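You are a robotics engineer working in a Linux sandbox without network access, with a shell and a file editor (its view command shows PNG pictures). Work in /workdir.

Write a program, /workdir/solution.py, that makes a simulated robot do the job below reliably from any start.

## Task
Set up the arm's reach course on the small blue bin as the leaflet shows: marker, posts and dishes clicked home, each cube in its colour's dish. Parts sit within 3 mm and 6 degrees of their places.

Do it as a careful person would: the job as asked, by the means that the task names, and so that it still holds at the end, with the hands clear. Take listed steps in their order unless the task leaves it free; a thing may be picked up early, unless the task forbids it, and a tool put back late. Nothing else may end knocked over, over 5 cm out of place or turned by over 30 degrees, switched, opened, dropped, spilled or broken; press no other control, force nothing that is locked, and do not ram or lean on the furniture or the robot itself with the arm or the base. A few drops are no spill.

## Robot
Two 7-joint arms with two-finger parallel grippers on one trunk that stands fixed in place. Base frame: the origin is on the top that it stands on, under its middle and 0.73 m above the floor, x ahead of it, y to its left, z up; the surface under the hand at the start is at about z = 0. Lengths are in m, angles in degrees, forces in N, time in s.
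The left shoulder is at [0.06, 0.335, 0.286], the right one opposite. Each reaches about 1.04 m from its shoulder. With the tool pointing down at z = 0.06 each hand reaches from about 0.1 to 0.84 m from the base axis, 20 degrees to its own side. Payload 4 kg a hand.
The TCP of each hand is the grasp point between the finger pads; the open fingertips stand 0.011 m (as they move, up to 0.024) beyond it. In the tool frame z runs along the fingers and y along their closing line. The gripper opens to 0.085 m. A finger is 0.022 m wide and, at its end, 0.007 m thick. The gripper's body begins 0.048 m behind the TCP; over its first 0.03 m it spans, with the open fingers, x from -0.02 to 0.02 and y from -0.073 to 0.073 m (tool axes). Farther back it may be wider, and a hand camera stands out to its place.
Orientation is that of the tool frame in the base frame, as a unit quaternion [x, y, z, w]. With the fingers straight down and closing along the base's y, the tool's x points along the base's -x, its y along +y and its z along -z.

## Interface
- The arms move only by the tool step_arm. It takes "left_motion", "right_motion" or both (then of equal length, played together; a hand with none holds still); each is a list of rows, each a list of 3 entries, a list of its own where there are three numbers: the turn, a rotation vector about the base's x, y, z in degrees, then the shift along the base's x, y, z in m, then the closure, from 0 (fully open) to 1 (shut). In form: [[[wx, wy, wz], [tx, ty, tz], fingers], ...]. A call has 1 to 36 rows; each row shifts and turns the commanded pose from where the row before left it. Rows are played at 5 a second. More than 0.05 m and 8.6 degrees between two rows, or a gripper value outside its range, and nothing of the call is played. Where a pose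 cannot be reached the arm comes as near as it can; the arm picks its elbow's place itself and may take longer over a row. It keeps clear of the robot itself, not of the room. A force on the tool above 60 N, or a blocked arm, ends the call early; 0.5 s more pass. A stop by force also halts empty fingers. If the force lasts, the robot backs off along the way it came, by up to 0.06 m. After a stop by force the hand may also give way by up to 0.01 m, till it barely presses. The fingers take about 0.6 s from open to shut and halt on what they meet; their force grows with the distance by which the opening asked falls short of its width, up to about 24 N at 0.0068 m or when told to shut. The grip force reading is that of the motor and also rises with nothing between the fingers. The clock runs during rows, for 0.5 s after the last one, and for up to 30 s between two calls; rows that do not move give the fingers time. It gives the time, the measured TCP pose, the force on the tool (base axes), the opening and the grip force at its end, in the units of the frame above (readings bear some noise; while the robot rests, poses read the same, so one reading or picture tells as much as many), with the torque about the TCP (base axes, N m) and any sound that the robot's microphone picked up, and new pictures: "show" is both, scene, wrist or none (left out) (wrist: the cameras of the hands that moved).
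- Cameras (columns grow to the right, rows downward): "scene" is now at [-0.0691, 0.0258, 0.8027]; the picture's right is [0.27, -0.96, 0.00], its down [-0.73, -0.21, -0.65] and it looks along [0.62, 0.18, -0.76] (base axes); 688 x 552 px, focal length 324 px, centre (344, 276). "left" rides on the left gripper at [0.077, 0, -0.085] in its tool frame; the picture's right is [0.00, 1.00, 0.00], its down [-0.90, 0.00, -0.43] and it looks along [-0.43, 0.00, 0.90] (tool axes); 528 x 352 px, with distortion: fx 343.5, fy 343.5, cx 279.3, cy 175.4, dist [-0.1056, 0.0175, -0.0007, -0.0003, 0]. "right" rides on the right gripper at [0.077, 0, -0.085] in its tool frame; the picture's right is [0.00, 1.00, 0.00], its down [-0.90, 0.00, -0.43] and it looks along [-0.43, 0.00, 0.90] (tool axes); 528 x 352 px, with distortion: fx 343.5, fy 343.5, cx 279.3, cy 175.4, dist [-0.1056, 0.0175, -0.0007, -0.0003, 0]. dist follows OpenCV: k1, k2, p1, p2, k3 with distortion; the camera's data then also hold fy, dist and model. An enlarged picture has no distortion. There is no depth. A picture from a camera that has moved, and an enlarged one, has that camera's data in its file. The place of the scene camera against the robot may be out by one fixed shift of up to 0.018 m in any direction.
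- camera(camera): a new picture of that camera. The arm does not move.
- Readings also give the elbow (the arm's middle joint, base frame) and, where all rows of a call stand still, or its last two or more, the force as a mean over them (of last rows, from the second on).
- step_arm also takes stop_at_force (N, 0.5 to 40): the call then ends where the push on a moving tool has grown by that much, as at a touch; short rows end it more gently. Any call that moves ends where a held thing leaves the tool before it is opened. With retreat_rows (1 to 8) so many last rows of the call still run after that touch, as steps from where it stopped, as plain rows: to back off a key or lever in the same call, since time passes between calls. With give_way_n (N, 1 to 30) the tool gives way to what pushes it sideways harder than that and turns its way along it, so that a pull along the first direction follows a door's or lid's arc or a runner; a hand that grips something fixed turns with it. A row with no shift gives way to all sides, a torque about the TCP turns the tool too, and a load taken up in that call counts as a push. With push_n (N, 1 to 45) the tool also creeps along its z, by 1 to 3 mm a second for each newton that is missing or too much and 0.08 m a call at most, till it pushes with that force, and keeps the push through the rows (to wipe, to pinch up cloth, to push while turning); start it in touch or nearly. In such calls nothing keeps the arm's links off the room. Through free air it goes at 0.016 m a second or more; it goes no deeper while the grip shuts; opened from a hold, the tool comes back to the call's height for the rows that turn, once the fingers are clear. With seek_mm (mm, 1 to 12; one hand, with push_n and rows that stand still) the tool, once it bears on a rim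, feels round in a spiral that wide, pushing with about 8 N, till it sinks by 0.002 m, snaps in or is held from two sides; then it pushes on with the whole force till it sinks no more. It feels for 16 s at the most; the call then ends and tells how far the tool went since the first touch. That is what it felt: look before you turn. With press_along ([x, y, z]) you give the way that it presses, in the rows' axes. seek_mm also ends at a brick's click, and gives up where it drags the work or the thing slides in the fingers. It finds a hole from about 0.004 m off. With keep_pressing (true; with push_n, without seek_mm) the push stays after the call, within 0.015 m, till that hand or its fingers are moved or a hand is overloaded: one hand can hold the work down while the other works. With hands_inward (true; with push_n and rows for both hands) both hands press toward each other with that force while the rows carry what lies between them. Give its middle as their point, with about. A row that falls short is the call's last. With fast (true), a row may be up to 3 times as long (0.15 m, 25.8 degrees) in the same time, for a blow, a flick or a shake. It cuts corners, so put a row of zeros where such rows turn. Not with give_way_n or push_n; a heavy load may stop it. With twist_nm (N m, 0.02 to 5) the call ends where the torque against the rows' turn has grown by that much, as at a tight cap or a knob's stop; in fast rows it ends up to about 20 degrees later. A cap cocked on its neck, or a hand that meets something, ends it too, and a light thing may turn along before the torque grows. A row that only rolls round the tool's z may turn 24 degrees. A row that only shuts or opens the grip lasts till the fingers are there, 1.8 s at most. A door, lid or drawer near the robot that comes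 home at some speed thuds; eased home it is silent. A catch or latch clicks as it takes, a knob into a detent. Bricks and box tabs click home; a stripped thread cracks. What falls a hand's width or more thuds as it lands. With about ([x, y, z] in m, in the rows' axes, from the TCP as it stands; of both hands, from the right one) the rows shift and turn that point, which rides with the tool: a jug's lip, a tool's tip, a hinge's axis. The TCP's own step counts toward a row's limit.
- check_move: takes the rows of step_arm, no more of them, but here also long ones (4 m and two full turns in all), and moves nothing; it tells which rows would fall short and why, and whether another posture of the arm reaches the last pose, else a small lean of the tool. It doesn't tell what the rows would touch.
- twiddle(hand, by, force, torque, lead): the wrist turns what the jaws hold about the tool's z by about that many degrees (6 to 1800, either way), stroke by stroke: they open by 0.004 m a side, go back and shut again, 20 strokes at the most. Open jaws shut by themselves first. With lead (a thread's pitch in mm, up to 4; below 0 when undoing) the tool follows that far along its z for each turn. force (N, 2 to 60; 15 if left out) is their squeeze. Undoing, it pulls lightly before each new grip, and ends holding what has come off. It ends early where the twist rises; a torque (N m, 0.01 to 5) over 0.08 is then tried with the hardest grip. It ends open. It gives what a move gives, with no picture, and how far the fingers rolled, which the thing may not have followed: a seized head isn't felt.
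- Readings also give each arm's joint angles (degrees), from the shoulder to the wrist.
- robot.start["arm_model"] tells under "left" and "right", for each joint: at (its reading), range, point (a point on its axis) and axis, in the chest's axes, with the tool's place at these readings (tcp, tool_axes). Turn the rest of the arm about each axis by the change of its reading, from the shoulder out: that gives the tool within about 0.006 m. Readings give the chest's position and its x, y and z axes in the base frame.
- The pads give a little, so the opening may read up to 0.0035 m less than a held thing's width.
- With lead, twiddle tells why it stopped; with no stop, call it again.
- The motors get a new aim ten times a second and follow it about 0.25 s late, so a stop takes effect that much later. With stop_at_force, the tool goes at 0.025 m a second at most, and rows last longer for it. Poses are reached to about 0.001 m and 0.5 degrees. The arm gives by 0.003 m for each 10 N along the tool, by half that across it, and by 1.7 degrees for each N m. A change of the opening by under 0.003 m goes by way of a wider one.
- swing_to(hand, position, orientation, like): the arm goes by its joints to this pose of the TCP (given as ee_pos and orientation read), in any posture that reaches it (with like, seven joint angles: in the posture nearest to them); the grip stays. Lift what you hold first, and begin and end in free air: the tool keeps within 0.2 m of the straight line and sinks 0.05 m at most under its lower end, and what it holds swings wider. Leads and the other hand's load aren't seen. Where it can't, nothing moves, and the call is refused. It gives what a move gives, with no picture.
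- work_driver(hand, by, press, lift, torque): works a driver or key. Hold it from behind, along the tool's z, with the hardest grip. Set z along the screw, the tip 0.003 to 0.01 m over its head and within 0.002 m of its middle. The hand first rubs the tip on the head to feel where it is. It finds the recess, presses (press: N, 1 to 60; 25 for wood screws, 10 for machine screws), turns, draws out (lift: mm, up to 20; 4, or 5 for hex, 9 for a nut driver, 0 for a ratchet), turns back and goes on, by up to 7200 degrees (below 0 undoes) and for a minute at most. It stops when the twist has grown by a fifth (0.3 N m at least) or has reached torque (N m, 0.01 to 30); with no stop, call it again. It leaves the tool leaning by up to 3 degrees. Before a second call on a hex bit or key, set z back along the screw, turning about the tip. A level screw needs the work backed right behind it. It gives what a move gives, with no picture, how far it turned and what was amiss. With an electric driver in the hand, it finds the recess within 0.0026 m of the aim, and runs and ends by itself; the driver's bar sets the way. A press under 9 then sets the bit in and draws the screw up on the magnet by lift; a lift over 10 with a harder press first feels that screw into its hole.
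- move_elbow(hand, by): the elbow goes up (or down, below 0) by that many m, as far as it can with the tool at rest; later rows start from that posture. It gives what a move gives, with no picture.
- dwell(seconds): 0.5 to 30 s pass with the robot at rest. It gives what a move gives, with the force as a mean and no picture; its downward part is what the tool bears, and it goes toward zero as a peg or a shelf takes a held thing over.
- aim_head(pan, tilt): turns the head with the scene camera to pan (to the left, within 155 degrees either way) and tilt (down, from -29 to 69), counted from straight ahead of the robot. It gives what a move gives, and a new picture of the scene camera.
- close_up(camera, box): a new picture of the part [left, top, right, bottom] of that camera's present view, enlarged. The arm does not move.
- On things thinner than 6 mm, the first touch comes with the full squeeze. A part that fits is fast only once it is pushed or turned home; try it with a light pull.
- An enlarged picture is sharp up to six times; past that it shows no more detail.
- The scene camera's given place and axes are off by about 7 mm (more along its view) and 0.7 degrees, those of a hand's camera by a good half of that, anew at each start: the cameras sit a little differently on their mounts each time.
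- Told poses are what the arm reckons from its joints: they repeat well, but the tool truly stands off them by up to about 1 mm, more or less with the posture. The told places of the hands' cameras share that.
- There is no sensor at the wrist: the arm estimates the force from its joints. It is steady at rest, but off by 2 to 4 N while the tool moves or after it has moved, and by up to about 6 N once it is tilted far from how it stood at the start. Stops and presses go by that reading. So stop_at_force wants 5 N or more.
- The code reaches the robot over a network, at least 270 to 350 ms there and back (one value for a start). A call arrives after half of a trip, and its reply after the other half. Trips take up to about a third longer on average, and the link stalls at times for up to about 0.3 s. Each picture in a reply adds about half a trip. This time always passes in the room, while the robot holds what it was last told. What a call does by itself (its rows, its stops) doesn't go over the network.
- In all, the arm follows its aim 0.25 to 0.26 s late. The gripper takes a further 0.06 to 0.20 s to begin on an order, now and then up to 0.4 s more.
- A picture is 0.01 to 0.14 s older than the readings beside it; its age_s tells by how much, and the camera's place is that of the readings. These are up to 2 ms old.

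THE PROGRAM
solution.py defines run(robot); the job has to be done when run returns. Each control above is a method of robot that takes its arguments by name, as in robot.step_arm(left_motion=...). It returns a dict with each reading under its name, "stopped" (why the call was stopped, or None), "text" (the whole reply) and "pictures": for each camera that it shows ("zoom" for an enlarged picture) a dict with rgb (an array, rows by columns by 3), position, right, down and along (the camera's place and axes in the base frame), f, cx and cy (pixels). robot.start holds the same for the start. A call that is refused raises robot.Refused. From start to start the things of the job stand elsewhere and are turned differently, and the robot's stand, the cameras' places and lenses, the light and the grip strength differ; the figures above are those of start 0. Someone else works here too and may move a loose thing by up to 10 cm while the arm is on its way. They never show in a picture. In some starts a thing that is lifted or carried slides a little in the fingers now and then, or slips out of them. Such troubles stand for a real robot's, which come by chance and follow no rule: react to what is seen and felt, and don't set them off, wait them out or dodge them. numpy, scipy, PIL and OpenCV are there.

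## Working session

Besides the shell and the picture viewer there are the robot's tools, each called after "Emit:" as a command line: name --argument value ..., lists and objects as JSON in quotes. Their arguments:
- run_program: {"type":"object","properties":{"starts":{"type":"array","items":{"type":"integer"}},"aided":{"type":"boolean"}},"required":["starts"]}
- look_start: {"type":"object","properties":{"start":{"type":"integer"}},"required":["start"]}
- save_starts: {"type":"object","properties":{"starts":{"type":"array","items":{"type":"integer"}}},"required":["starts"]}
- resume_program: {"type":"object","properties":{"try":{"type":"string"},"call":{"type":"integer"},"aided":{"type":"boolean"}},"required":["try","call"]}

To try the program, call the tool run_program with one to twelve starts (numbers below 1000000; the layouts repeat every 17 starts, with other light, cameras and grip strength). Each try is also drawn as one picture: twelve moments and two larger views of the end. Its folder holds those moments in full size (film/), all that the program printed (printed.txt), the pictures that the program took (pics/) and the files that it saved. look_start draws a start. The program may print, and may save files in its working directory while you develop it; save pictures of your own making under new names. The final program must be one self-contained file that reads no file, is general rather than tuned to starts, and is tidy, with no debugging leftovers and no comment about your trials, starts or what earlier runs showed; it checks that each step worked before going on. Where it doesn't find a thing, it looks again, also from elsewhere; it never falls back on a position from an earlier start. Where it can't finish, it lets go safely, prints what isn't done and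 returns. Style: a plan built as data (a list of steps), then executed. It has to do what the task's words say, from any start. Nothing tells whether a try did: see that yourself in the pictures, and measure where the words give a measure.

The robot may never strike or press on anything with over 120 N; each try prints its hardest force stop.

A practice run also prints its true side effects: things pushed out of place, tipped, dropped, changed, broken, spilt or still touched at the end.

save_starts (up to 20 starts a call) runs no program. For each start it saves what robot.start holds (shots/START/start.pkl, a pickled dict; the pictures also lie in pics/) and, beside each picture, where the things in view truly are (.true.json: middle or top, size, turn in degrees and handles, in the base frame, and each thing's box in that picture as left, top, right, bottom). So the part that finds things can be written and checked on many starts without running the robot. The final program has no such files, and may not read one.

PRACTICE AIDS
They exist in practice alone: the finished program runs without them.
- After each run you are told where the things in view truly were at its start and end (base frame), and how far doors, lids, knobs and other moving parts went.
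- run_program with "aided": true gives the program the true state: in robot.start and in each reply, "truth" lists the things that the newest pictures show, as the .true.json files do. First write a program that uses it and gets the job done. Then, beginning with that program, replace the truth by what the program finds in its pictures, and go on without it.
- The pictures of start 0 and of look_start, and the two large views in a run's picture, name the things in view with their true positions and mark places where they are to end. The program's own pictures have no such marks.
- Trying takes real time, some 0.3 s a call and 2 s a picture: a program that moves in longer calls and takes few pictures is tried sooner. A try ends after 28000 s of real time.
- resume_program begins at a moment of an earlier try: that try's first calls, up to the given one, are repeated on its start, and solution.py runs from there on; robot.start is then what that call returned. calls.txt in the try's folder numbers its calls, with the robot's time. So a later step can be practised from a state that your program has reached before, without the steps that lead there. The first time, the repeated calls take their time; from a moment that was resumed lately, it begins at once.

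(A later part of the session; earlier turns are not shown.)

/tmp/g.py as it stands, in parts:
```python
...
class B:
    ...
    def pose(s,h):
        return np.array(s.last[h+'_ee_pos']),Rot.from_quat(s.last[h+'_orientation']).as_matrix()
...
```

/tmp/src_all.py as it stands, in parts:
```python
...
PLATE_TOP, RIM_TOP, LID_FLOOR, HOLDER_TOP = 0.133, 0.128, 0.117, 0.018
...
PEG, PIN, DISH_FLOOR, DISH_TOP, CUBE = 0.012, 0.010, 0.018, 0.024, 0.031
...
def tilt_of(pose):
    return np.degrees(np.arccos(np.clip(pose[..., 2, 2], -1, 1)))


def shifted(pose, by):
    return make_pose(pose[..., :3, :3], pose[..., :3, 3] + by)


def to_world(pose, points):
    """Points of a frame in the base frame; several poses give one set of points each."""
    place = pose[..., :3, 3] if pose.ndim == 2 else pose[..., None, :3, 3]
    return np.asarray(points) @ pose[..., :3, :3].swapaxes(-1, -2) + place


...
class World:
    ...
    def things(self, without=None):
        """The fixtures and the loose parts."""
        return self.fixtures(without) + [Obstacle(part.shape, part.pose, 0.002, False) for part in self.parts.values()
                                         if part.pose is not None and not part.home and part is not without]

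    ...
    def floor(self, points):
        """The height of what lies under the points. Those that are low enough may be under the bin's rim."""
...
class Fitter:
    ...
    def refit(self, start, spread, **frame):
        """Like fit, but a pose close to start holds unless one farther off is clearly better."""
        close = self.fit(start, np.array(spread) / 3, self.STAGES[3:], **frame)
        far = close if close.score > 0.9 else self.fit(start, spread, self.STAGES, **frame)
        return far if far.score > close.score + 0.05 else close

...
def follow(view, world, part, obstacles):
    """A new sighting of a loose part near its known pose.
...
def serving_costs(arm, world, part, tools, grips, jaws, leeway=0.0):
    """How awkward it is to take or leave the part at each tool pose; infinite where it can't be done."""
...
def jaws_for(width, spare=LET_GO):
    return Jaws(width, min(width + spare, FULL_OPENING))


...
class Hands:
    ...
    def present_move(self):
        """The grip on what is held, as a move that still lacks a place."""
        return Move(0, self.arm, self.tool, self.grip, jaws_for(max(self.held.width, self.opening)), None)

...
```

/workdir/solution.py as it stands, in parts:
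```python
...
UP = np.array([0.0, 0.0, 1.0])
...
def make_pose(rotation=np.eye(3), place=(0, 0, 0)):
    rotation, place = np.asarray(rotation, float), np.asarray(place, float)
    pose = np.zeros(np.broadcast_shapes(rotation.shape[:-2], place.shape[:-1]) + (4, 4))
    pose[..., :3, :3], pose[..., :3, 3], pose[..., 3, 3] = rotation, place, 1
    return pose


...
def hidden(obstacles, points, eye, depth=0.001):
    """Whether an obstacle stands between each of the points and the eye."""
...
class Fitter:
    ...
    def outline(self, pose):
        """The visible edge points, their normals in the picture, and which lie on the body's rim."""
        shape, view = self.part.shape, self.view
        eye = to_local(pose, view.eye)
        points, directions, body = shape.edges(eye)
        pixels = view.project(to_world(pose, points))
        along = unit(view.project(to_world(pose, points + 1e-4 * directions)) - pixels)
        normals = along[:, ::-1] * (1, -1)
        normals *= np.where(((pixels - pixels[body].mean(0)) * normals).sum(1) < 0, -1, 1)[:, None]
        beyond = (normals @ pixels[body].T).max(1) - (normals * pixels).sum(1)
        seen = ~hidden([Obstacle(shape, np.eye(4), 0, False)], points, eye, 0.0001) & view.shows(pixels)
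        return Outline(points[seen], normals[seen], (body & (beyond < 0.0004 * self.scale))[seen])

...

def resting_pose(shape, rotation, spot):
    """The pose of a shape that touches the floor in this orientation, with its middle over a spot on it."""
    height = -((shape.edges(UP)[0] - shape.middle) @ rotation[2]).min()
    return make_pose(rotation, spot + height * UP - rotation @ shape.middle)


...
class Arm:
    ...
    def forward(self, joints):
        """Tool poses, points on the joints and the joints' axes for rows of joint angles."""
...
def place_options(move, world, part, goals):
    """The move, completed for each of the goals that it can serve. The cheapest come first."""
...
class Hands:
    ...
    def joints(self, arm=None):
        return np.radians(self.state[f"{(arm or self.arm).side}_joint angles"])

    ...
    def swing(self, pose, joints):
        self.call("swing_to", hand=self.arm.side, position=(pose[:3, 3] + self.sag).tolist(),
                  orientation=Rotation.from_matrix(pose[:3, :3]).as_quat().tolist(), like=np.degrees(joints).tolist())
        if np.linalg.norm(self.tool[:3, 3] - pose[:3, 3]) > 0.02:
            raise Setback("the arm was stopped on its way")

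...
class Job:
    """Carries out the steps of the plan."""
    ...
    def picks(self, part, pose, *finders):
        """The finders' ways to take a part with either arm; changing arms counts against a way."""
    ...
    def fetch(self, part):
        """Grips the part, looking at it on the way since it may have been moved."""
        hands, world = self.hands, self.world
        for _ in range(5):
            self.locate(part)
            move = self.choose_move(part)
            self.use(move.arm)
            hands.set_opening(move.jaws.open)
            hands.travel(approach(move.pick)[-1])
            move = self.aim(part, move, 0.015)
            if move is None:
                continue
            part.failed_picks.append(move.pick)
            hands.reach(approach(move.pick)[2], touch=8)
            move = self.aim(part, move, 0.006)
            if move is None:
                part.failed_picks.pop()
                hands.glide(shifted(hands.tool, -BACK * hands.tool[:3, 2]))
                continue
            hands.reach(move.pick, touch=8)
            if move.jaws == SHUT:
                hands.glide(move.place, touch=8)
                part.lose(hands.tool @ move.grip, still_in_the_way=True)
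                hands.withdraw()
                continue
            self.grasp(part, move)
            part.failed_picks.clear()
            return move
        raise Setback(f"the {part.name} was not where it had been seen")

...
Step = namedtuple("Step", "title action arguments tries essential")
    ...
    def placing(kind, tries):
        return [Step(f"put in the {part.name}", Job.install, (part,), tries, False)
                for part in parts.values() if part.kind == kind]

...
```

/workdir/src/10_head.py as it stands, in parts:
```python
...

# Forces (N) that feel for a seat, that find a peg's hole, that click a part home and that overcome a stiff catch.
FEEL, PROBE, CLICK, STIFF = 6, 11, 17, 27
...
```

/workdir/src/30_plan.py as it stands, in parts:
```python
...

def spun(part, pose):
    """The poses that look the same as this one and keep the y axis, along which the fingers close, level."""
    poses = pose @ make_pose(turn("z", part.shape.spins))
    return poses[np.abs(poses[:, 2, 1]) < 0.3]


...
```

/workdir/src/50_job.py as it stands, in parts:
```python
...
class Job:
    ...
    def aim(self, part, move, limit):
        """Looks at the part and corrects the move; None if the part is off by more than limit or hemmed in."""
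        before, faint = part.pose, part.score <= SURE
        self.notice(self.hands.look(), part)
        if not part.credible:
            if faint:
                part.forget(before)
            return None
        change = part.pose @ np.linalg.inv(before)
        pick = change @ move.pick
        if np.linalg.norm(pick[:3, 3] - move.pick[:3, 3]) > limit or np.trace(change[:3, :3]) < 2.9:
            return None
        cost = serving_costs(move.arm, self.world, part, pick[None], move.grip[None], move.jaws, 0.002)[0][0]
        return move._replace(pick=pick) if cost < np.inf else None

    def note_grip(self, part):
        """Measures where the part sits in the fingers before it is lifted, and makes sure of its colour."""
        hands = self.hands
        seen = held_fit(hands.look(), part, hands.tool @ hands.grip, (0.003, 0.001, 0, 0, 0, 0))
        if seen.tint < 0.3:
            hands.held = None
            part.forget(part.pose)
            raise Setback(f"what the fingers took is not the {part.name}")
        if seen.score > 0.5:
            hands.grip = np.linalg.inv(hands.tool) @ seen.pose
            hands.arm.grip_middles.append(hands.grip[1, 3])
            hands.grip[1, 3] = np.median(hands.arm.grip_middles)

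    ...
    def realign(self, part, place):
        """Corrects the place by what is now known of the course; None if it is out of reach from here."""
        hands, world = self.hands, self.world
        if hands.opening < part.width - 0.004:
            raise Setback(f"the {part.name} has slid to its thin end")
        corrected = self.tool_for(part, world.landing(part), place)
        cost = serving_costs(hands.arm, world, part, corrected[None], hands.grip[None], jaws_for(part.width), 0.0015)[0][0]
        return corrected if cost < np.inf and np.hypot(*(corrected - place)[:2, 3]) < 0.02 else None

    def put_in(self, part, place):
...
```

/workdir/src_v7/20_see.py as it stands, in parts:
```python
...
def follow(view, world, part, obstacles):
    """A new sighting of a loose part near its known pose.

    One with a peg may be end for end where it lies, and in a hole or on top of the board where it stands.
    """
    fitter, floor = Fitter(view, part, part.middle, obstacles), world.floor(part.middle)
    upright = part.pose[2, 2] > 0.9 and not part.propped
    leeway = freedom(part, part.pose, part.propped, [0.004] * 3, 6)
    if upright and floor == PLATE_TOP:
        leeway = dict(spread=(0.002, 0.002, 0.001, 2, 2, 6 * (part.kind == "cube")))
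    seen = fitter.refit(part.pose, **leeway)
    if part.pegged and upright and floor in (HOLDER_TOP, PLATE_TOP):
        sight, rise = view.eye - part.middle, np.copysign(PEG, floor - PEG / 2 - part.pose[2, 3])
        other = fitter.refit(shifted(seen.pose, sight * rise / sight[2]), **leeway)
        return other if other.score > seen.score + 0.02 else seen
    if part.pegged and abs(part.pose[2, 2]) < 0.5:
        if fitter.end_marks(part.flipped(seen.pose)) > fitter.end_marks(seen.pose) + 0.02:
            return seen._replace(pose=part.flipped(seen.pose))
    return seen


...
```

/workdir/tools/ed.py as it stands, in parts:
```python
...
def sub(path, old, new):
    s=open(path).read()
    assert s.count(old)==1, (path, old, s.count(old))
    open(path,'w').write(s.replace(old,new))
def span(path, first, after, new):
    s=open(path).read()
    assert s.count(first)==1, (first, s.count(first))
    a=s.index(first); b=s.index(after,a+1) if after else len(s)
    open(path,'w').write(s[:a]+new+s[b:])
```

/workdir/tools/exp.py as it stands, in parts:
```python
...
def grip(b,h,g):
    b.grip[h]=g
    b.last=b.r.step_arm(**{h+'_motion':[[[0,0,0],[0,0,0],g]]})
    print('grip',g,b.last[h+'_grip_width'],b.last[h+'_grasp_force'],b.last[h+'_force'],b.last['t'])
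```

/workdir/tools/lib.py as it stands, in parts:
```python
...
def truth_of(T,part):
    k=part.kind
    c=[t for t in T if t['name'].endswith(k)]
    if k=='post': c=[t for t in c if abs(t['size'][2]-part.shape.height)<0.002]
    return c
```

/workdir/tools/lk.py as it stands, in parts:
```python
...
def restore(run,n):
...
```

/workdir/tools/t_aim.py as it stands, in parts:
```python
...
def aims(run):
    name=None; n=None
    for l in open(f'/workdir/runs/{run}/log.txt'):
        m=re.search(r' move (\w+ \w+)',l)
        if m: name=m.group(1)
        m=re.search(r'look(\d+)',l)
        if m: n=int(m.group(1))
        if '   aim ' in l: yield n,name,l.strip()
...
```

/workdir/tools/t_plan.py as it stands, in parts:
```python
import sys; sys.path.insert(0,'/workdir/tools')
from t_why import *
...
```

```bash
cd /workdir; cat src/40_move.py; cat tools/build.py tools/ed.py
```

```text
# ---------------------------------------------------------------- moving

class Hands:
    """Works one arm at a time while the other is parked, and knows what the fingers hold."""

    def __init__(self, robot, world):
        self.robot, self.world = robot, world
        self.state = robot.start
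        self.arms = [Arm(robot.start, side) for side in ("left", "right")]
        world.arm_bases = [Obstacle(Round((0, 0.34, 0.05)), make_pose(place=(*arm.shoulder[:2], 0)), 0.008, False)
                           for arm in self.arms]
        self.closure = 0.0
        self.held = None
        self.grip = None

    def call(self, control, **arguments):
        before, reply = self.tool, getattr(self.robot, control)(**arguments)
        self.state = {**self.state, "heard": None, "stopped": None, **reply}
        part, heard = self.held, str(self.state["heard"])
        if part is not None and ("snap" in heard or "pop" in heard):
            part.seated = heard.rfind("snap") > heard.rfind("pop")
        if part is not None and self.opening < 0.004:
            self.held = None
            part.lose(before @ self.grip)
            raise Setback(f"the {part.name} slipped out of the fingers")
        return reply

    def joints(self, arm=None):
        return np.radians(self.state[f"{(arm or self.arm).side}_joint angles"])

    @property
    def tool(self):
        rotation = Rotation.from_quat(self.state[f"{self.arm.side}_orientation"])
        return make_pose(rotation.as_matrix(), self.state[f"{self.arm.side}_ee_pos"] - self.sag)

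    @property
    def sag(self):
        """How much higher the tool's place reads than it is."""
        return self.arm.mount[6] * UP

    @property
    def opening(self):
        return min(self.state[f"{self.arm.side}_grip_width"], FULL_OPENING)

    def balls(self):
        """The balls of the hand and of what it holds."""
        load = [] if self.held is None else [load_balls(self.held, self.grip)]
        return np.concatenate([finger_balls(self.opening), body_balls(self.opening), *load])

    def present_move(self):
        """The grip on what is held, as a move that still lacks a place."""
        return Move(0, self.arm, self.tool, self.grip, jaws_for(max(self.held.width, self.opening)), None)

    def select(self, arm):
        """Makes this the working arm. It keeps clear of the other as that stands, the other of it as parked."""
        other, = (each for each in self.arms if each is not arm)
        for mover, idle, joints in ((arm, other, self.joints(other)[None]), (other, arm, arm.parked)):
            centres, radii = idle.balls(joints, body_balls(FULL_OPENING)[::2])
            mover.other_arm = Obstacle(Balls(centres[0], radii), np.eye(4), 0.02, False)
        self.arm = arm
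        self.closure = 1 - self.opening / FULL_OPENING

    def park(self):
        if np.linalg.norm(self.tool[:3, 3] - self.arm.parking[:3, 3]) > 0.02:
            self.travel(self.arm.parking)

    def step(self, rows, **options):
        return self.call("step_arm", **{f"{self.arm.side}_motion": rows}, **options)

    def still(self, count=1):
        return [[[0, 0, 0], [0, 0, 0], self.closure]] * count

    def set_opening(self, opening):
        self.closure = float(np.clip(1 - opening / FULL_OPENING, 0, 1))
        self.step(self.still())

    def glide(self, *targets, touch=None, pace=0.015):
        """Goes in straight lines through the targets. With touch (N) it tells whether that force stopped it."""
        rows, start = [], self.tool
        for target in targets:
            spin = Rotation.from_matrix(target[:3, :3] @ start[:3, :3].T).as_rotvec(degrees=True)
            shift = target[:3, 3] - start[:3, 3]
            count = int(max(np.linalg.norm(shift) / pace, np.linalg.norm(spin) / 4)) + 1
            rows += [[(spin / count).tolist(), (shift / count).tolist(), self.closure]] * count
            start = target
        self.step(rows[:36], **({"stop_at_force": touch} if touch else {}))
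        return bool(self.state["stopped"])

    def reach(self, *targets, touch=None):
        """Like glide, where nothing should be in the way."""
        self.glide(*targets, touch=touch)
        if np.linalg.norm(self.tool[:3, 3] - targets[-1][:3, 3]) > 0.005:
            raise Setback("the hand was stopped on its way")

    def push(self, place, force):
        """Goes slowly down to a place and beyond it till the force is reached."""
        target = shifted(place, -(0.009 + 0.0006 * force) * UP)
        if not self.glide(target, touch=force, pace=0.002 if force > FEEL else 0.001):
            self.step([[[0, 0, 0], (self.tool - target)[:3, 3].tolist(), self.closure]])

    def withdraw(self):
        """Goes up and back to the hover pose."""
        self.glide(*approach(self.tool)[[2, -1]])

    def travel(self, target):
        if not self.find_way(target):
            raise Setback("the arm found no way")

    def find_way(self, target):
        """Swings to a pose in free air, around what is in the way. Tells whether there was a way."""
        goal, barred = self.arm.inverse(target[None])[0][0], []
        while len(barred) < 6:
            obstacles = self.world.obstacles(self.arm, without=self.held)
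            route = Router(self.arm, obstacles, self.balls(), self.joints(), goal, barred).route()
            if route is None:
                break
            try:
                for leg in zip(route, route[1:]):
                    for joints in np.linspace(*leg, int(np.abs(leg[1] - leg[0]).max() / 1.8) + 2)[1:]:
                        self.swing(target if np.allclose(joints, goal) else self.arm.forward(joints[None])[0][0], joints)
                return True
            except self.robot.Refused:
                barred.append(leg)
        return False

    def swing(self, pose, joints):
        self.call("swing_to", hand=self.arm.side, position=(pose[:3, 3] + self.sag).tolist(),
                  orientation=Rotation.from_matrix(pose[:3, :3]).as_quat().tolist(), like=np.degrees(joints).tolist())
        if np.linalg.norm(self.tool[:3, 3] - pose[:3, 3]) > 0.02:
            raise Setback("the arm was stopped on its way")

    def look(self):
        picture = self.call("camera", camera=self.arm.side)["pictures"][self.arm.side]
        self.arm.casts.append(grey_balance(picture["rgb"]))
        view = View(picture, self.arm.mount, np.median(self.arm.casts, 0))
        for corners in hand_hulls(self.opening):
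            view.cover(to_world(self.tool, corners))
        return view

    def look_at(self, target, distance, points, weights=None, earlier=(), facing=UP):
        """Goes to a good view of the points around target and takes it; None where there is none."""
        weights = np.ones(len(points)) if weights is None else weights
        pose = best_view(self.arm, self.world, self.balls(), self.joints(), target, distance, points, weights,
                         earlier, facing)
        return self.look() if pose is not None and self.find_way(pose) else None
import sys,glob
src='\n'.join(open(f).read() for f in sorted(glob.glob('/workdir/src/[1-5]*.py')))
if len(sys.argv)>1:
    src+=open('/workdir/src/90_dev.py').read()+'MAX_SETBACKS=%s\nSTOP_AFTER=%r\n'%(sys.argv[1],sys.argv[2] if len(sys.argv)>2 else None)
    if len(sys.argv)>3: src+=open(sys.argv[3]).read()
compile(src,'solution.py','exec'); open('/workdir/solution.py','w').write(src); print(len(src.split('\n')),'lines')
H,S,P,M,J,D=[f'/workdir/src/{n}.py' for n in('10_head','20_see','30_plan','40_move','50_job','90_dev')]
def sub(path, old, new):
    s=open(path).read()
    assert s.count(old)==1, (path, old, s.count(old))
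    open(path,'w').write(s.replace(old,new))
def span(path, first, after, new):
    s=open(path).read()
    assert s.count(first)==1, (first, s.count(first))
    a=s.index(first); b=s.index(after,a+1) if after else len(s)
    open(path,'w').write(s[:a]+new+s[b:])
```

```bash
cd /workdir; cp -r src src_v8a; cat > /tmp/e1.py <<'EOF'
import sys; sys.path.insert(0,'/workdir/tools')
from ed import *
span(J,'''        change = part.pose @ np.linalg.inv(before)
        pick = change @ move.pick''','''    def note_grip''','''        change = part.pose @ np.linalg.inv(before)
        shift = np.linalg.norm((change @ move.pick - move.pick)[:3, 3])
        if shift > limit or np.trace(change[:3, :3]) < 2.9:
            return None
        loose = move.place is not None and shift < 0.004
        for pick, leeway in [(change @ move.pick, 0.002)] + [(move.pick, 0.003)] * int(loose):
            if can_serve(move._replace(pick=pick), self.world, part, leeway):
                return move._replace(pick=pick)
        return None

''')
sub(J,'''        """Looks at the part and corrects the move; None if the part is off by more than limit or hemmed in."""
''','''        """Looks at the part and corrects the move; None if the part is off by more than limit or hemmed in.

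        A move that only takes the part aside may do without a small correction for which there is no room.
        """
''')
sub(J,'''        cost = serving_costs(hands.arm, world, part, corrected[None], hands.grip[None], jaws_for(part.width), 0.0015)[0][0]
        return corrected if cost < np.inf and np.hypot(*(corrected - place)[:2, 3]) < 0.02 else None
''','''        move = hands.present_move()._replace(pick=corrected, jaws=jaws_for(part.width))
        near = np.hypot(*(corrected - place)[:2, 3]) < 0.02
        return corrected if near and can_serve(move, world, part, 0.0015) else None
''')
sub(P,'''def spun(part, pose):''','''def can_serve(move, world, part, leeway):
    """Whether there is room for the hand and the part on the way to and from the move's pick."""
    return serving_costs(move.arm, world, part, move.pick[None], move.grip[None], move.jaws, leeway)[0][0] < np.inf


def spun(part, pose):''')
span(S,'''    if part.pegged and upright and floor in (HOLDER_TOP, PLATE_TOP):''','''    if part.pegged and abs(part.pose[2, 2]) < 0.5:''','''    if part.pegged and upright:
        sight = (view.eye - part.middle) / (view.eye - part.middle)[2]
        for level, sunk in STANDS:
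            rise = level - sunk - part.pose[2, 3]
            if 0.003 < abs(rise) < 0.02 and world.floor(part.middle + rise * sight) == level:
                other = fitter.refit(shifted(seen.pose, (level - sunk - seen.pose[2, 3]) * sight), **leeway)
                seen = other if other.score > seen.score + 0.02 else seen
''')
sub(H,'''# Forces (N) that feel''','''# The levels on which a part with a peg can stand, and how deep it is sunk in them.
STANDS = ((0, 0), (HOLDER_TOP, PEG), (HOLDER_TOP, 0), (LID_FLOOR, 0), (PLATE_TOP, PEG), (PLATE_TOP, 0))

# Forces (N) that feel''')
EOF
python3 /tmp/e1.py; python3 tools/build.py; awk 'length>120{print FILENAME": "FNR": "length": "$0}' src/[1-5]*.py; cat tools/t_sunk.py tools/t_plan.py tools/lk.py
```

```text
2122 lines
src/10_head.py: 71: 123: NUDGES = sorted((0.0015 * np.array([i + j / 2, 0.866 * j]) for i in range(-2, 3) for j in range(-2, 3) if abs(i + j) <= 2),
src/30_plan.py: 96: 125:     cameras = [(0.081, 0, -0.098, 0.024), (0.055, 0, -0.112, 0.012), (0.062, 0, -0.155, 0.023), (0.062, 0.03, -0.155, 0.023)]
src/30_plan.py: 416: 122:     goals = np.reshape([resting_pose(part.shape, rotation, cell) for cell in spots for rotation in rotations], (-1, 4, 4))
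src/30_plan.py: 460: 123:         shown = (np.abs(x) < 0.68 * depth) & (np.abs(y) < 0.45 * depth) & ((y < 0.17 * depth) | (np.abs(x) < 0.28 * depth))
src/40_move.py: 122: 121:                         self.swing(target if np.allclose(joints, goal) else self.arm.forward(joints[None])[0][0], joints)
src/50_job.py: 538: 121:         """Looks over the course if it has changed. A part not seen in its place gets a closer look, as does its base."""
src/50_job.py: 566: 125:     mending = [Step("inspect the course", Job.inspect, (), 2, False)] + [step for kind in kinds for step in placing(kind, 3)]
import sys,re; sys.path.insert(0,'/workdir/tools')
from t_aim import *
for run in sys.argv[1:]:
    out=[]
    for n,name,l in aims(run):
        J,d=restore(run,n); W=J.world; p=W.parts[name]
        if p.pose is None or not p.pegged or tilt_of(p.pose)>10 or not 0.003<p.pose[2,3]<0.02: continue
        f=Fitter(d['view'],p,p.middle,W.things(without=p)); r=[]
        for dz in (0,PEG):
            st=shifted(p.pose,dz*UP); e=d['view'].eye
            st=shifted(p.pose,(e-p.middle)*dz/(e-p.middle)[2])
            s=f.refit(st,**freedom(p,st,False,[0.004]*3,6)); r.append('%.2f/%.2f'%(s.score,f.end_marks(s.pose)))
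        out.append('%d%s %s'%(n,name[0],' '.join(r)))
    print(run,' | '.join(out),flush=True)
import sys; sys.path.insert(0,'/workdir/tools')
from t_why import *
for s in map(int,sys.argv[1:]):
    J,k=setup(s); W=J.world; H=J.hands; out='%d:'%s; t0=time.time()
    W.table_spots += [*to_world(W.plate, [(x * 0.08, y * 0.14, 0) for x in (-1, 1) for y in (-1, 1)]), *(arm.shoulder for arm in H.arms)]
    for p in W.parts.values():
        if p.pose is not None:
          try:
            m=J.choose_move(p)
            if m.arm is not H.arm:
                H.state={**H.state,H.arm.side+'_joint angles':np.degrees(H.arm.inverse(H.arm.parking[None])[0][0])}; H.select(m.arm); m.arm.calibrated=True
            a=np.degrees(np.arctan2(m.grip[0,2],-m.grip[2,2]))
            o=' %s%s a%d c%.1f%s'%(''.join(w[:1] for w in p.name.split()),'' if m.arm.side=='left' else '(R)',round(a),m.cost,' SIDE%s'%m.place[:2,3].round(2) if m.place is not None else '')
            hand=np.concatenate([finger_balls(m.jaws.open),body_balls(m.jaws.open)])
            q1=m.arm.inverse(approach(m.pick)[-1:])[0][0]
            r1=Router(m.arm,W.obstacles(m.arm),hand,H.joints(),q1).route()
            pl_=[m] if m.place is not None else place_options(m,W,p,spun(p,W.goal(p)))
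            q2=m.arm.inverse(approach(pl_[0].place)[-1:])[0][0]
            r2=Router(m.arm,W.obstacles(m.arm,p),np.concatenate([hand,load_balls(p,m.grip)]),q1,q2).route()
            o+=' r%s%s'%tuple('X' if x is None else len(x)-1 for x in(r1,r2))
            H.state={**H.state,m.arm.side+'_joint angles':np.degrees(q2)}
            if m.cost>2.5 or 'X' in o or 'R' in o or abs(m.jaws.open-m.jaws.shut-0.016)>1e-6: out+=o+' sp%d |'%((m.jaws.open-m.jaws.shut)*1000)
          except Setback as e: out+=' !!'+str(e)
        p.pose=W.goal(p); p.home=True
    print(out,'%.0fs'%(time.time()-t0),flush=True)
"""show look pickles: lk.py out cols zoom run n n n ..."""
import sys; sys.path.insert(0,'/workdir/tools')
from lib import *
from mont import mont
def load(run,n):
    d=pickle.load(open(f'/workdir/runs/{run}/look{int(n):03d}.pkl','rb'))
    d['pic']['rgb']=cv2.imdecode(d['pic']['png'],1)
    d['view']=View(d['pic'],np.zeros(7) if d['mount'] is None else np.append(d['mount'],0)[:7])
    for c in hand_hulls(d['opening']): d['view'].cover(to_world(d['tool'],c))
    return d
if __name__=='__main__':
    out,cols,zoom,run=sys.argv[1],int(sys.argv[2]),float(sys.argv[3]),sys.argv[4]
    ims=[]
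    for n in sys.argv[5:]:
        if '_' in n: run=n; continue
        d=load(run,n); im=d['pic']['rgb'][...,::-1].copy()
        if zoom>1:
            h,w=im.shape[:2]; cw,ch=int(w/zoom),int(h/zoom); x0=279-cw//2; y0=min(h-ch,max(0,235-ch//2))
            im=cv2.resize(im[y0:y0+ch,x0:x0+cw],(w,h),interpolation=cv2.INTER_CUBIC)
        cv2.putText(im,f'{run[-7:]} {n}',(3,14),0,0.5,(0,0,255),1); ims.append(im)
    cv2.imwrite(out,mont(ims,cols))
class _R: Refused=KeyError
def restore(run,n):
    d=load(run,n); s=int(run.split('start')[1])%17
    r=_R(); r.start=pickle.load(open(f'/workdir/shots/{s}/start.pkl','rb'))
    J=Job(r); W=J.world; H=J.hands; W.stay_high=False; W.plate=d['plate']; W.leaflet=d['leaflet']
    for q in (W.holder,*W.parts.values()):
        q.pose,q.score,q.home=d['parts'][q.name]; q.seated=q.home or q.name in d.get('seated',())
        q.propped=q.name in d.get('propped',()); q.last_place=d.get('strayed',{}).get(q.name)
        if q.pose is not None and q.score>SURE: W.table_spots.append(q.middle)
    for a in H.arms: H.state={**H.state,a.side+'_joint angles':np.degrees(a.inverse((d['tool'] if a.side==d['side'] else a.parking)[None])[0][0])}
    a=[a for a in H.arms if a.side==d['side']][0]; a.mount=np.zeros(7) if d['mount'] is None else np.append(d['mount'],0)[:7]; a.calibrated=True
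    H.state.update({a.side+'_ee_pos':d['tool'][:3,3]+a.mount[6]*UP,a.side+'_orientation':Rotation.from_matrix(d['tool'][:3,:3]).as_quat(),a.side+'_grip_width':d['opening']})
    H.select(a)
    if d['held']: H.held,H.grip=W.parts[d['held']],d['grip']
    return J,d
```

```bash
cd /workdir; cat > /tmp/e2.py <<'EOF'
import sys; sys.path.insert(0,'/workdir/tools')
from ed import *
sub(H,'''NUDGES = sorted((0.0015 * np.array([i + j / 2, 0.866 * j]) for i in range(-2, 3) for j in range(-2, 3) if abs(i + j) <= 2),
                key=lambda nudge: np.hypot(nudge[0], 1.1 * nudge[1]))''','''NUDGES = sorted((0.0015 * np.array([i + j / 2, 0.866 * j])
                 for i in range(-2, 3) for j in range(-2, 3) if abs(i + j) <= 2),
                key=lambda nudge: np.hypot(nudge[0], 1.1 * nudge[1]))''')
sub(P,'''    cameras = [(0.081, 0, -0.098, 0.024), (0.055, 0, -0.112, 0.012), (0.062, 0, -0.155, 0.023), (0.062, 0.03, -0.155, 0.023)]''',
'''    cameras = [(0.081, 0, -0.098, 0.024), (0.055, 0, -0.112, 0.012), *((0.062, y, -0.155, 0.023) for y in (0, 0.03))]''')
sub(P,'''    goals = np.reshape([resting_pose(part.shape, rotation, cell) for cell in spots for rotation in rotations], (-1, 4, 4))
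    moves = [move for pick in picks[:36] for move in place_options(pick, world, part, goals)[:3]]''',
'''    goals = [resting_pose(part.shape, rotation, cell) for cell in spots for rotation in rotations]
    moves = [move for pick in picks[:36] for move in place_options(pick, world, part, np.reshape(goals, (-1, 4, 4)))[:3]]''')
sub(P,'''    goals = [resting_pose(part.shape, rotation, cell) for cell in spots for rotation in rotations]
    moves = [move for pick in picks[:36] for move in place_options(pick, world, part, np.reshape(goals, (-1, 4, 4)))[:3]]''',
'''    goals = [resting_pose(part.shape, rotation, cell) for cell in spots for rotation in rotations]
    goals = np.reshape(goals, (-1, 4, 4))
    moves = [move for pick in picks[:36] for move in place_options(pick, world, part, goals)[:3]]''')
sub(P,'''        shown = (np.abs(x) < 0.68 * depth) & (np.abs(y) < 0.45 * depth) & ((y < 0.17 * depth) | (np.abs(x) < 0.28 * depth))
        seen = (shown & (depth < 0.6) & ~hidden(covers, points, eye)) @ weights / weights.sum()''',
'''        framed = (np.abs(x) < 0.68 * depth) & (np.abs(y) < 0.45 * depth) & (depth < 0.6)
        past_fingers = (y < 0.17 * depth) | (np.abs(x) < 0.28 * depth)
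        seen = (framed & past_fingers & ~hidden(covers, points, eye)) @ weights / weights.sum()''')
sub(M,'''                        self.swing(target if np.allclose(joints, goal) else self.arm.forward(joints[None])[0][0], joints)''',
'''                        pose = target if np.allclose(joints, goal) else self.arm.forward(joints[None])[0][0]
                        self.swing(pose, joints)''')
sub(J,'''        """Looks over the course if it has changed. A part not seen in its place gets a closer look, as does its base."""''',
'''        """Looks over the course if it has changed. A part not seen in place gets a closer look, as does its base."""''')
sub(J,'''    mending = [Step("inspect the course", Job.inspect, (), 2, False)] + [step for kind in kinds for step in placing(kind, 3)]''',
'''    mending = [Step("inspect the course", Job.inspect, (), 2, False),
               *(step for kind in kinds for step in placing(kind, 3))]''')
EOF
python3 /tmp/e2.py; python3 tools/build.py; awk 'length>120{print FILENAME": "FNR": "length": "$0}' src/[1-5]*.py
cat > tools/unused.py <<'EOF'
import ast,re,collections
src=open('/workdir/solution.py').read(); t=ast.parse(src)
words=collections.Counter()
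for n in ast.walk(t):
    if isinstance(n,ast.Name) and isinstance(n.ctx,ast.Load): words[n.id]+=1
    if isinstance(n,ast.Attribute) and isinstance(n.ctx,ast.Load): words[n.attr]+=1
for n in ast.walk(t):
    if isinstance(n,(ast.FunctionDef,ast.ClassDef)) and not words[n.name] and not n.name.startswith('__'): print('unused def',n.name)
    if isinstance(n,ast.Attribute) and isinstance(n.ctx,ast.Store) and not words[n.attr]: print('unused attr',n.attr)
    if isinstance(n,ast.alias) and not words[n.asname or n.name]: print('unused import',n.name)
for n in t.body:
    if isinstance(n,ast.Assign):
        for m in ast.walk(n):
            if isinstance(m,ast.Name) and isinstance(m.ctx,ast.Store) and not words[m.id]: print('unused global',m.id)
import builtins
glob={m.id for n in t.body if isinstance(n,ast.Assign) for tt in n.targets for m in ast.walk(tt) if isinstance(m,ast.Name)}|{n.name for n in t.body if isinstance(n,(ast.FunctionDef,ast.ClassDef))}|{a.asname or a.name for n in t.body if isinstance(n,(ast.Import,ast.ImportFrom)) for a in n.names}|set(dir(builtins))
def funcs(body):
    for n in body:
        if isinstance(n,ast.FunctionDef): yield n
        if isinstance(n,ast.ClassDef): yield from funcs(n.body)
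for f in funcs(t.body):
    st={m.id for m in ast.walk(f) if isinstance(m,ast.Name) and isinstance(m.ctx,ast.Store)}|{a.arg for m in ast.walk(f) if isinstance(m,ast.arguments) for a in m.args+m.kwonlyargs+[x for x in (m.vararg,m.kwarg) if x]}|{m.name for m in ast.walk(f) if isinstance(m,(ast.FunctionDef,ast.ExceptHandler)) and m is not f and m.name}
    ld={m.id for m in ast.walk(f) if isinstance(m,ast.Name) and isinstance(m.ctx,ast.Load)}
    for v in st-ld-{'_','self'}: print(f.name,'unused local',v)
    for v in ld-st-glob: print(f.name,'UNDEFINED',v)
    for v in (st&glob)-set(dir(builtins)): print(f.name,'shadows',v)
EOF
python3 tools/unused.py; (OMP_NUM_THREADS=1 python3 tools/t_plan.py 0 1 2 3 4 5 6 7 8 > /tmp/p1.txt 2>&1 &) ; OMP_NUM_THREADS=1 python3 tools/t_plan.py 9 10 11 12 13 14 15 16 > /tmp/p2.txt 2>&1; sleep 20; cat /tmp/p1.txt /tmp/p2.txt
```

```text
2127 lines
unused def run
edges unused local eye
outline shadows beyond
resting_pose shadows spot
fetch unused local world
0: 11s
1: sm(R) a30 c4.8 r12 sp16 | yp(R) a20 c0.8 r22 sp16 | gp(R) a-30 c1.3 r22 sp16 | op(R) a20 c0.7 r22 sp16 | pp(R) a20 c0.8 r12 sp16 | 9s
2: 10s
3: yc a-42 c6.4 SIDE[ 0.06 -0.16] r34 sp22 | oc(R) a-10 c4.5 r33 sp16 | pc(R) a10 c0.4 r11 sp16 | 40s
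4: 10s
5: 10s
6: 9s
7: sm a-30 c2.5 r12 sp16 | 9s
8: od a50 c3.1 r22 sp16 | 9s
9: 10s
10: sm a-90 c6.9 SIDE[ 0.31 -0.08] r11 sp9 | 14s
11: sm a-40 c2.5 r22 sp16 | 9s
12: 14s
13: gc a-26 c3.1 SIDE[0.8  0.41] r21 sp22 | 18s
14: sm a60 c4.6 SIDE[ 0.35 -0.11] r12 sp16 | yp a50 c3.4 SIDE[ 0.36 -0.1 ] r22 sp16 | oc a-4 c2.6 SIDE[0.74 0.38] r11 sp11 | 16s
15: 10s
16: pc a-28 c2.8 SIDE[0.65 0.48] r11 sp22 | 18s
```

```bash
cd /workdir; cat > /tmp/e3.py <<'EOF'
import sys; sys.path.insert(0,'/workdir/tools')
from ed import *
sub(J,'''        """Grips the part, looking at it on the way since it may have been moved."""
        hands, world = self.hands, self.world
''','''        """Grips the part, looking at it on the way since it may have been moved."""
        hands = self.hands
''')
sub(S,'''        beyond = (normals @ pixels[body].T).max(1)''','''        inset = (normals @ pixels[body].T).max(1)''')
sub(S,'''(body & (beyond < 0.0004 * self.scale))''','''(body & (inset < 0.0004 * self.scale))''')
sub(S,'''def resting_pose(shape, rotation, spot):
    """The pose of a shape that touches the floor in this orientation, with its middle over a spot on it."""''','''def resting_pose(shape, rotation, footing):
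    """The pose of a shape that touches the floor in this orientation, with its middle over a footing on it."""''')
sub(S,'''make_pose(rotation, spot + height * UP''','''make_pose(rotation, footing + height * UP''')
EOF
python3 /tmp/e3.py; python3 tools/build.py; python3 tools/unused.py; awk 'length>120{print FILENAME": "FNR": "length": "$0}' solution.py; cat > /tmp/t1.py <<'EOF'
import sys,re; sys.path.insert(0,'/workdir/tools')
from t_aim import *
import glob,os
print(open('/workdir/tools/t_aim.py').read())
EOF
cat tools/t_aim.py; cat src/90_dev.py | head -150; ls runs | tail -12
```

```text
2127 lines
unused def run
edges unused local eye
"""t_aim.py run... : replay notice on the aim looks"""
import sys,re; sys.path.insert(0,'/workdir/tools')
from lk import *
def aims(run):
    name=None; n=None
    for l in open(f'/workdir/runs/{run}/log.txt'):
        m=re.search(r' move (\w+ \w+)',l)
        if m: name=m.group(1)
        m=re.search(r'look(\d+)',l)
        if m: n=int(m.group(1))
        if '   aim ' in l: yield n,name,l.strip()
if __name__=='__main__':
  for run in sys.argv[1:]:
    lows=[]
    for n,name,l in aims(run):
        J,d=restore(run,n); p=J.world.parts[name]; rec={}
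        if p.pose is None: continue
        old=J.track
        def tr(v,q,pl):
            r=old(v,q,pl)
            if q is p: rec['fit']=r; rec['pose']=q.pose
            return r
        J.track=tr; t0=time.time(); J.notice(d['view'],p); dt=time.time()-t0
        T=truth_of(d['truth'] or [],p)
        def err(pose):
            if pose is None or not T: return None
            m=to_world(pose,[0,0,p.shape.height/2]); t=min(T,key=lambda t:np.linalg.norm(m-t['centre']))
            return round(1000*np.linalg.norm(m-t['centre']),1),round(float(tilt_of(pose))),t['tilt']
        lows.append(round(rec['fit'],2))
        if p.pose is not rec['pose']: print('  ',run,n,name,'fit%.2f'%rec['fit'],err(rec['pose']),'-> %.2f'%p.score,err(p.pose),'%.0fs'%dt,flush=True)
    print(run,sorted(lows)[:10],flush=True)


# ================================================================ DEV HOOKS
import pickle as _pk, time as _time, copy as _copy, traceback as _tb
_LOG = open("log.txt", "w", buffering=1)
_J = {}
def _log(*a):
    print("%6.1f" % _J["job"].hands.state["t"] if "job" in _J else "", *a, file=_LOG)
def _mm(v): return np.round(np.asarray(v) * 1000, 1).tolist()
def _truth(part, pose):
    if pose is None: return "nopose"
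    T = _J["job"].hands.state.get("truth") or []
    c = [t for t in T if t["name"].endswith(part.kind)]
    m = to_world(pose, [0, 0, part.shape.height / 2])
    if not c: return "at%s tilt%.1f" % (np.round(m, 3).tolist(), tilt_of(pose))
    t = min(c, key=lambda t: np.linalg.norm(m - t["centre"]))
    y = " dyaw%.0f" % ((np.degrees(yaw_of(pose)) - t["yaw"] + 45) % 90 - 45) if part.kind == "cube" else ""
    return "at%s err%s tilt%.1f/%s%s" % (np.round(m, 3).tolist(), _mm(m - t["centre"]), tilt_of(pose), t["tilt"], y)
def _wrap(cls, name):
    def deco(f):
        old = getattr(cls, name)
        setattr(cls, name, lambda self, *a, **k: f(old, self, *a, **k))
    return deco
@_wrap(Job, "__init__")
def _(old, self, robot):
    old(self, robot); _J["job"] = self; _J["n"] = 0; _J["calls"] = 0
@_wrap(Hands, "call")
def _(old, self, control, **k):
    _J["calls"] += 1
    try:
        r = old(self, control, **k)
    except self.robot.Refused as e:
        _log("   REFUSED", control, str(e)[:200]); raise
    if "pictures" in r and r["pictures"]: _J["pic"] = r["pictures"]
    s = self.arm.side
    if (r.get("stopped") and k.get("stop_at_force") not in (FEEL, CLICK, STIFF)) or r.get("heard") not in (None, "snap"):
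        went = [l.split(":")[1].strip() for l in r["text"].split("\n") if "went since" in l]
        _log("   #%d" % _J["calls"], control, {a: b for a, b in k.items() if a in ("push_n", "stop_at_force")}, str(r.get("stopped"))[:90], "heard", r.get("heard"), went, "F", r.get(s + "_force"), "w", r.get(s + "_grip_width"))
    elif "short" in r.get("text", ""):
        _log("   #%d" % _J["calls"], control, [l for l in r["text"].split("\n") if "short" in l])
    return r
@_wrap(Hands, "swing")
def _(old, self, pose, joints):
    old(self, pose, joints)
    d = np.degrees(np.abs(self.joints() - joints).max())
    if d > 12: _log("   swing posture differs", np.degrees(joints).round(), np.degrees(self.joints()).round())
@_wrap(Hands, "look")
def _(old, self):
    v = old(self); _J["n"] += 1
    p = dict(_J["pic"][self.arm.side]); p["png"] = cv2.imencode(".png", p.pop("rgb"))[1]
    w = self.world
    _pk.dump(dict(pic=p, truth=self.state.get("truth"), mount=self.arm.mount, tool=self.tool, opening=self.opening, held=self.held and self.held.name, grip=self.grip,
                  plate=w.plate, leaflet=w.leaflet, seated=[q.name for q in w.parts.values() if q.seated], propped=[q.name for q in w.parts.values() if q.propped], strayed={q.name: q.last_place for q in w.parts.values()}, parts={q.name: (q.pose, q.score, q.home) for q in (w.holder, *w.parts.values())}, call=_J["calls"], side=self.arm.side), open("look%03d.pkl" % _J["n"], "wb"))
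    _log("  look%03d #%d" % (_J["n"], _J["calls"]))
    return v
@_wrap(Hands, "set_opening")
def _(old, self, o):
    old(self, o)
    if o == 0: _log("   closed", self.opening, self.state[self.arm.side + "_grasp_force"], self.state[self.arm.side + "_force"])
@_wrap(Job, "calibrate")
def _(old, self):
    old(self); m = self.hands.arm.mount
    _log("calibrated", self.hands.arm.side, _mm(m[:3]), np.degrees(m[3:6]).round(2), "sag", _mm(m[6]), "plate", self.world.plate[:3, 3].round(4), np.degrees(yaw_of(self.world.plate)).round(2))
@_wrap(Job, "find_leaflet")
def _(old, self):
    old(self); L = self.world.leaflet
    _log("leaflet", None if L is None else (L[:2, 3].round(3), np.degrees(yaw_of(L)).round()))
@_wrap(Job, "find_parts")
def _(old, self):
    old(self)
    _log("parts", [(p.name, round(float(p.score), 2), None if p.pose is None else p.middle.round(2).tolist() + [round(float(tilt_of(p.pose)))]) for p in (self.world.holder, *self.world.parts.values())])
@_wrap(Job, "choose_move")
def _(old, self, part):
    m = old(self, part)
    _log(" move", part.name, m.arm.side, "lean%.0f cost%.1f spare%d" % (np.degrees(np.arctan2(m.grip[0, 2], -m.grip[2, 2])), m.cost, (m.jaws.open - part.width) * 1000), "" if m.place is None else "SIDE %s tilt %.0f->%.0f%s" % (m.place[:3, 3].round(2), tilt_of(part.pose), tilt_of(m.place @ m.grip), " propped" * part.propped), "cpu%.0f" % _time.process_time())
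    return m
@_wrap(Job, "aim")
def _(old, self, part, move, limit):
    before = part.middle; m = old(self, part, move, limit)
    _log("   aim", "ok" if m else "REPLAN", "s%.2f" % part.score, _truth(part, part.pose), "moved", None if part.pose is None else _mm(part.middle - before))
    return m
def _inhand(self, part):
    h = self.hands; T = [t for t in (h.state.get("truth") or []) if t["name"].endswith(part.kind)]
    if not T: return ""
    pose = h.tool @ h.grip; m = to_world(pose, [0, 0, part.shape.height / 2]); t = min(T, key=lambda t: np.linalg.norm(m - t["centre"]))
    return "true-est(part axes)%s tilt%.1f/%s" % (_mm((t["centre"] - m) @ pose[:3, :3]), tilt_of(pose), t["tilt"])
@_wrap(Job, "note_grip")
def _(old, self, part):
    g = self.hands.grip.copy(); _J["fits"] = []; old(self, part)
    _log("   noted", _J["fits"], _mm(to_local(g, self.hands.grip[:3, 3])), _inhand(self, part))
@_wrap(Job, "aim_anew")
def _(old, self, part, place):
    g = self.hands.grip.copy(); _J["fits"] = []; p = old(self, part, place)
    _log("   ANEW", _J["fits"], _mm(to_local(g, self.hands.grip[:3, 3])), _mm((p - place)[:3, 3]), _inhand(self, part)); return p
@_wrap(Job, "grip_higher")
def _(old, self, part):
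    _log("   REGRIP", _inhand(self, part)); old(self, part)
@_wrap(Job, "slide")
def _(old, self, part):
    _J["fits"] = []; s = old(self, part)
    _log("   slide", _J["fits"], "slid%.1f" % (1000 * s), _inhand(self, part))
    return s
@_wrap(Fitter, "fit")
def _(old, self, *a, **k):
    s = old(self, *a, **k); _J.setdefault("fits", []).append(round(float(s.score), 2)); return s
@_wrap(Job, "check_plate")
def _(old, self, view):
    b = self.world.plate; ok = old(self, view); p = self.world.plate
    _log("   plate", ok, len(match_holes(view, p)[0]), _mm(p[:3, 3] - b[:3, 3]), "%.2f" % np.degrees(yaw_of(p) - yaw_of(b)), "z%.4f" % p[2, 3])
    return ok
@_wrap(Hands, "push")
def _(old, self, target, force, **k):
    part = self.held; before = self.tool; old(self, target, force, **k)
    if part is not None and self.tool[2, 3] > 0.12:
        _log("   pushed", force, "SNAP" if part.seated else "-", "before", _mm((before - target)[:2, 3]), "vs landing", _mm((self.tool @ self.grip)[:3, 3] - self.world.landing(part)[:3, 3]), "" if self.state["stopped"] else "nostop")
@_wrap(Job, "measure")
def _(old, self, part, view, *c, **k):
    _J["fits"] = []; ok = old(self, part, view, *c, **k)
    _log("   base" if c else "   sits", part.name, ok, _J["fits"], np.round(np.array(self.world.offset(part)) * [1000, 1], 1).tolist() if part.pose is not None else None, _truth(part, part.pose))
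    return ok
@_wrap(Job, "recover")
def _(old, self):
    try: old(self)
    except Exception as e: _log("!! RECOVER", e if isinstance(e, Setback) else _tb.format_exc()); raise
@_wrap(Part, "lose")
def _(old, self, *a, **k):
    _log("   LOST", self.name, "score%.2f" % self.score); old(self, *a, **k)
_execute = execute
def execute(job, step):
    if step.arguments and step.arguments[0].home: return True
    if _J.get("stop"): return True
    _log("==", step.title, "#%d" % _J["calls"], "cpu%.0f" % _time.process_time())
    def action(job, *a):
        try: return step.action(job, *a)
        except (Setback, job.hands.robot.Refused) as e:
            _log("!! SETBACK", e); _J["setbacks"] = _J.get("setbacks", 0) + 1
            if _J["setbacks"] >= MAX_SETBACKS: _J["stop"] = True
            raise
        except Exception:
            _log("Error", _tb.format_exc()); _J["stop"] = True
            raise
    try:
        ok = _execute(job, step._replace(action=action))
    except Exception:
        _log(_tb.format_exc()); raise
    if step.title == STOP_AFTER: _J["stop"] = True
    return ok
017_start50
017_start56
017_start57
017_start60
018_start103
018_start105
018_start110
018_start116
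019_start26
019_start58
019_start64
019_start67
```

```bash
cd /workdir; cat > /tmp/t2.py <<'EOF'
import sys,re; sys.path.insert(0,'/workdir/tools')
from t_aim import *
run=sys.argv[1]
for n,name,l in aims(run):
    if 'post' not in name and 'marker' not in name: continue
    J,d=restore(run,n); W=J.world; p=W.parts[name]
    if p.pose is None or tilt_of(p.pose)>20 or p.seated: continue
    s=follow(d['view'],W,p,W.things(without=p))
    T=truth_of(d['truth'] or [],p)
    m=to_world(s.pose,[0,0,p.shape.height/2]); t=min(T,key=lambda t:np.linalg.norm(m-t['centre'])) if T else None
    print(n,name,'%.2f'%s.score,'z %.3f->%.3f'%(p.pose[2,3],s.pose[2,3]),None if t is None else np.round((m-t['centre'])*1000,1))
EOF
(OMP_NUM_THREADS=1 python3 /tmp/t2.py 019_start58 > /tmp/a.txt 2>&1 &); OMP_NUM_THREADS=1 python3 /tmp/t2.py 019_start64; sleep 5; cat /tmp/a.txt
```

```text
10 pink post 0.94 z 0.006->0.006 [0.2 0.2 0. ]
11 pink post 0.96 z 0.006->0.006 [ 0.4 -0.3  0. ]
40 pink post 0.98 z 0.000->0.000 [-0.5 -0.9  0. ]
41 pink post 0.88 z 0.000->0.000 [-0.2 -0.7  0. ]
48 pink post 0.97 z 0.000->0.000 [-0.4 -1.1  0. ]
49 pink post 0.88 z 0.000->0.000 [ 0.2 -0.9  0. ]
74 pink post 0.97 z 0.000->0.000 [-1. -1.  0.]
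75 pink post 0.85 z 0.000->0.000 [-0.4 -0.6  0. ]
87 pink post 0.97 z 0.000->0.000 [-0.3 -0.3  0. ]
88 pink post 0.88 z 0.000->0.000 [ 0.  -0.2  0. ]
92 orange post 0.93 z 0.006->0.006 [-0.8 -1.1  0. ]
93 orange post 0.94 z 0.006->0.006 [-0.2 -0.8  0. ]
96 orange post 0.93 z 0.000->0.000 [-0.4 -0.9  0. ]
97 orange post 0.90 z 0.000->0.000 [ 0.7 -1.1  0. ]
104 orange post 0.90 z 0.000->0.000 [-0.9 -0.9  0. ]
105 orange post 0.86 z 0.000->0.000 [-0.6 -0.7  0. ]
111 green post 0.91 z 0.006->0.006 [ 0.1 -0.5  0. ]
112 green post 0.91 z 0.006->0.006 [ 0.4 -0.4  0. ]
120 green post 0.89 z 0.000->0.000 [-0.1 -0.6  0. ]
121 green post 0.87 z 0.000->0.000 [ 0.1 -0.7  0. ]
```

```bash
cd /workdir; cat /tmp/a.txt | head -30; cp -r src src_v8; python3 tools/build.py; cp solution.py view/solution_v8.py; md5sum solution.py
```

```text
12 pink post 0.87 z 0.006->0.006 [ 1.8 -0.7  0. ]
13 pink post 0.88 z 0.006->0.006 [ 1.1 -1.8  0. ]
16 pink post 0.83 z 0.006->0.018 [ 0.9 -1.2  0. ]
17 pink post 0.84 z 0.018->0.018 [ 1.4 -0.4  0. ]
20 pink post 0.88 z 0.006->0.018 [ 0.9 -1.   0. ]
21 pink post 0.85 z 0.018->0.018 [ 0.5 -0.8  0. ]
24 pink post 0.80 z 0.000->0.018 [1.7 0.3 0. ]
25 pink post 0.80 z 0.000->0.018 [ 1.  -0.7  0. ]
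58 pink post 0.77 z 0.000->0.000 [ -1.3  -0.3 -18. ]
59 pink post 0.48 z 0.006->0.018 [-1.3  0.2  0. ]
60 pink post 0.85 z 0.006->0.005 [ -6.7  -3.2 -13.7]
61 pink post 0.95 z 0.005->0.015 [-5.6 -4.6 -3.4]
62 pink post 0.97 z 0.015->0.019 [-1.  -0.1  0.7]
63 pink post 0.99 z 0.019->0.018 [-1.1 -0.3  0.2]
64 pink post 0.50 z 0.001->0.001 [-19.1  20.6  38.2]
67 pink post 0.97 z -0.000->-0.000 [-1.2 -0.6 -0. ]
68 pink post 0.97 z -0.000->-0.000 [-1.  -0.5 -0. ]
71 pink post 0.89 z 0.000->0.018 [ 1.  -1.6  0. ]
72 pink post 0.89 z 0.012->0.018 [ 1.2 -1.3  0. ]
73 pink post 0.80 z 0.012->0.018 [ 1.9 -0.3  0. ]
77 orange post 0.88 z 0.006->0.006 [ 1.9 -0.5  0. ]
78 orange post 0.89 z 0.006->0.006 [ 2.1 -0.7  0. ]
81 orange post 0.84 z 0.006->0.018 [-1.5 -0.1 -0. ]
82 orange post 0.48 z 0.018->0.018 [-2.4 -1.  -0. ]
83 orange post 0.74 z 0.005->0.004 [ -6.3  -1.9 -13.9]
84 orange post 0.83 z 0.006->0.018 [-1.1 -0.1 -0. ]
85 orange post 0.33 z 0.018->0.018 [-2.2 -0.7 -0. ]
86 orange post 0.72 z 0.010->0.009 [-3.  -4.2 -9.4]
87 orange post 0.85 z 0.006->0.018 [-1.2  0.  -0. ]
88 orange post 0.37 z 0.018->0.018 [-3.5 -3.1 -0. ]
2127 lines
f7799dadb9cc3eb69753a841a6d42637  solution.py
```

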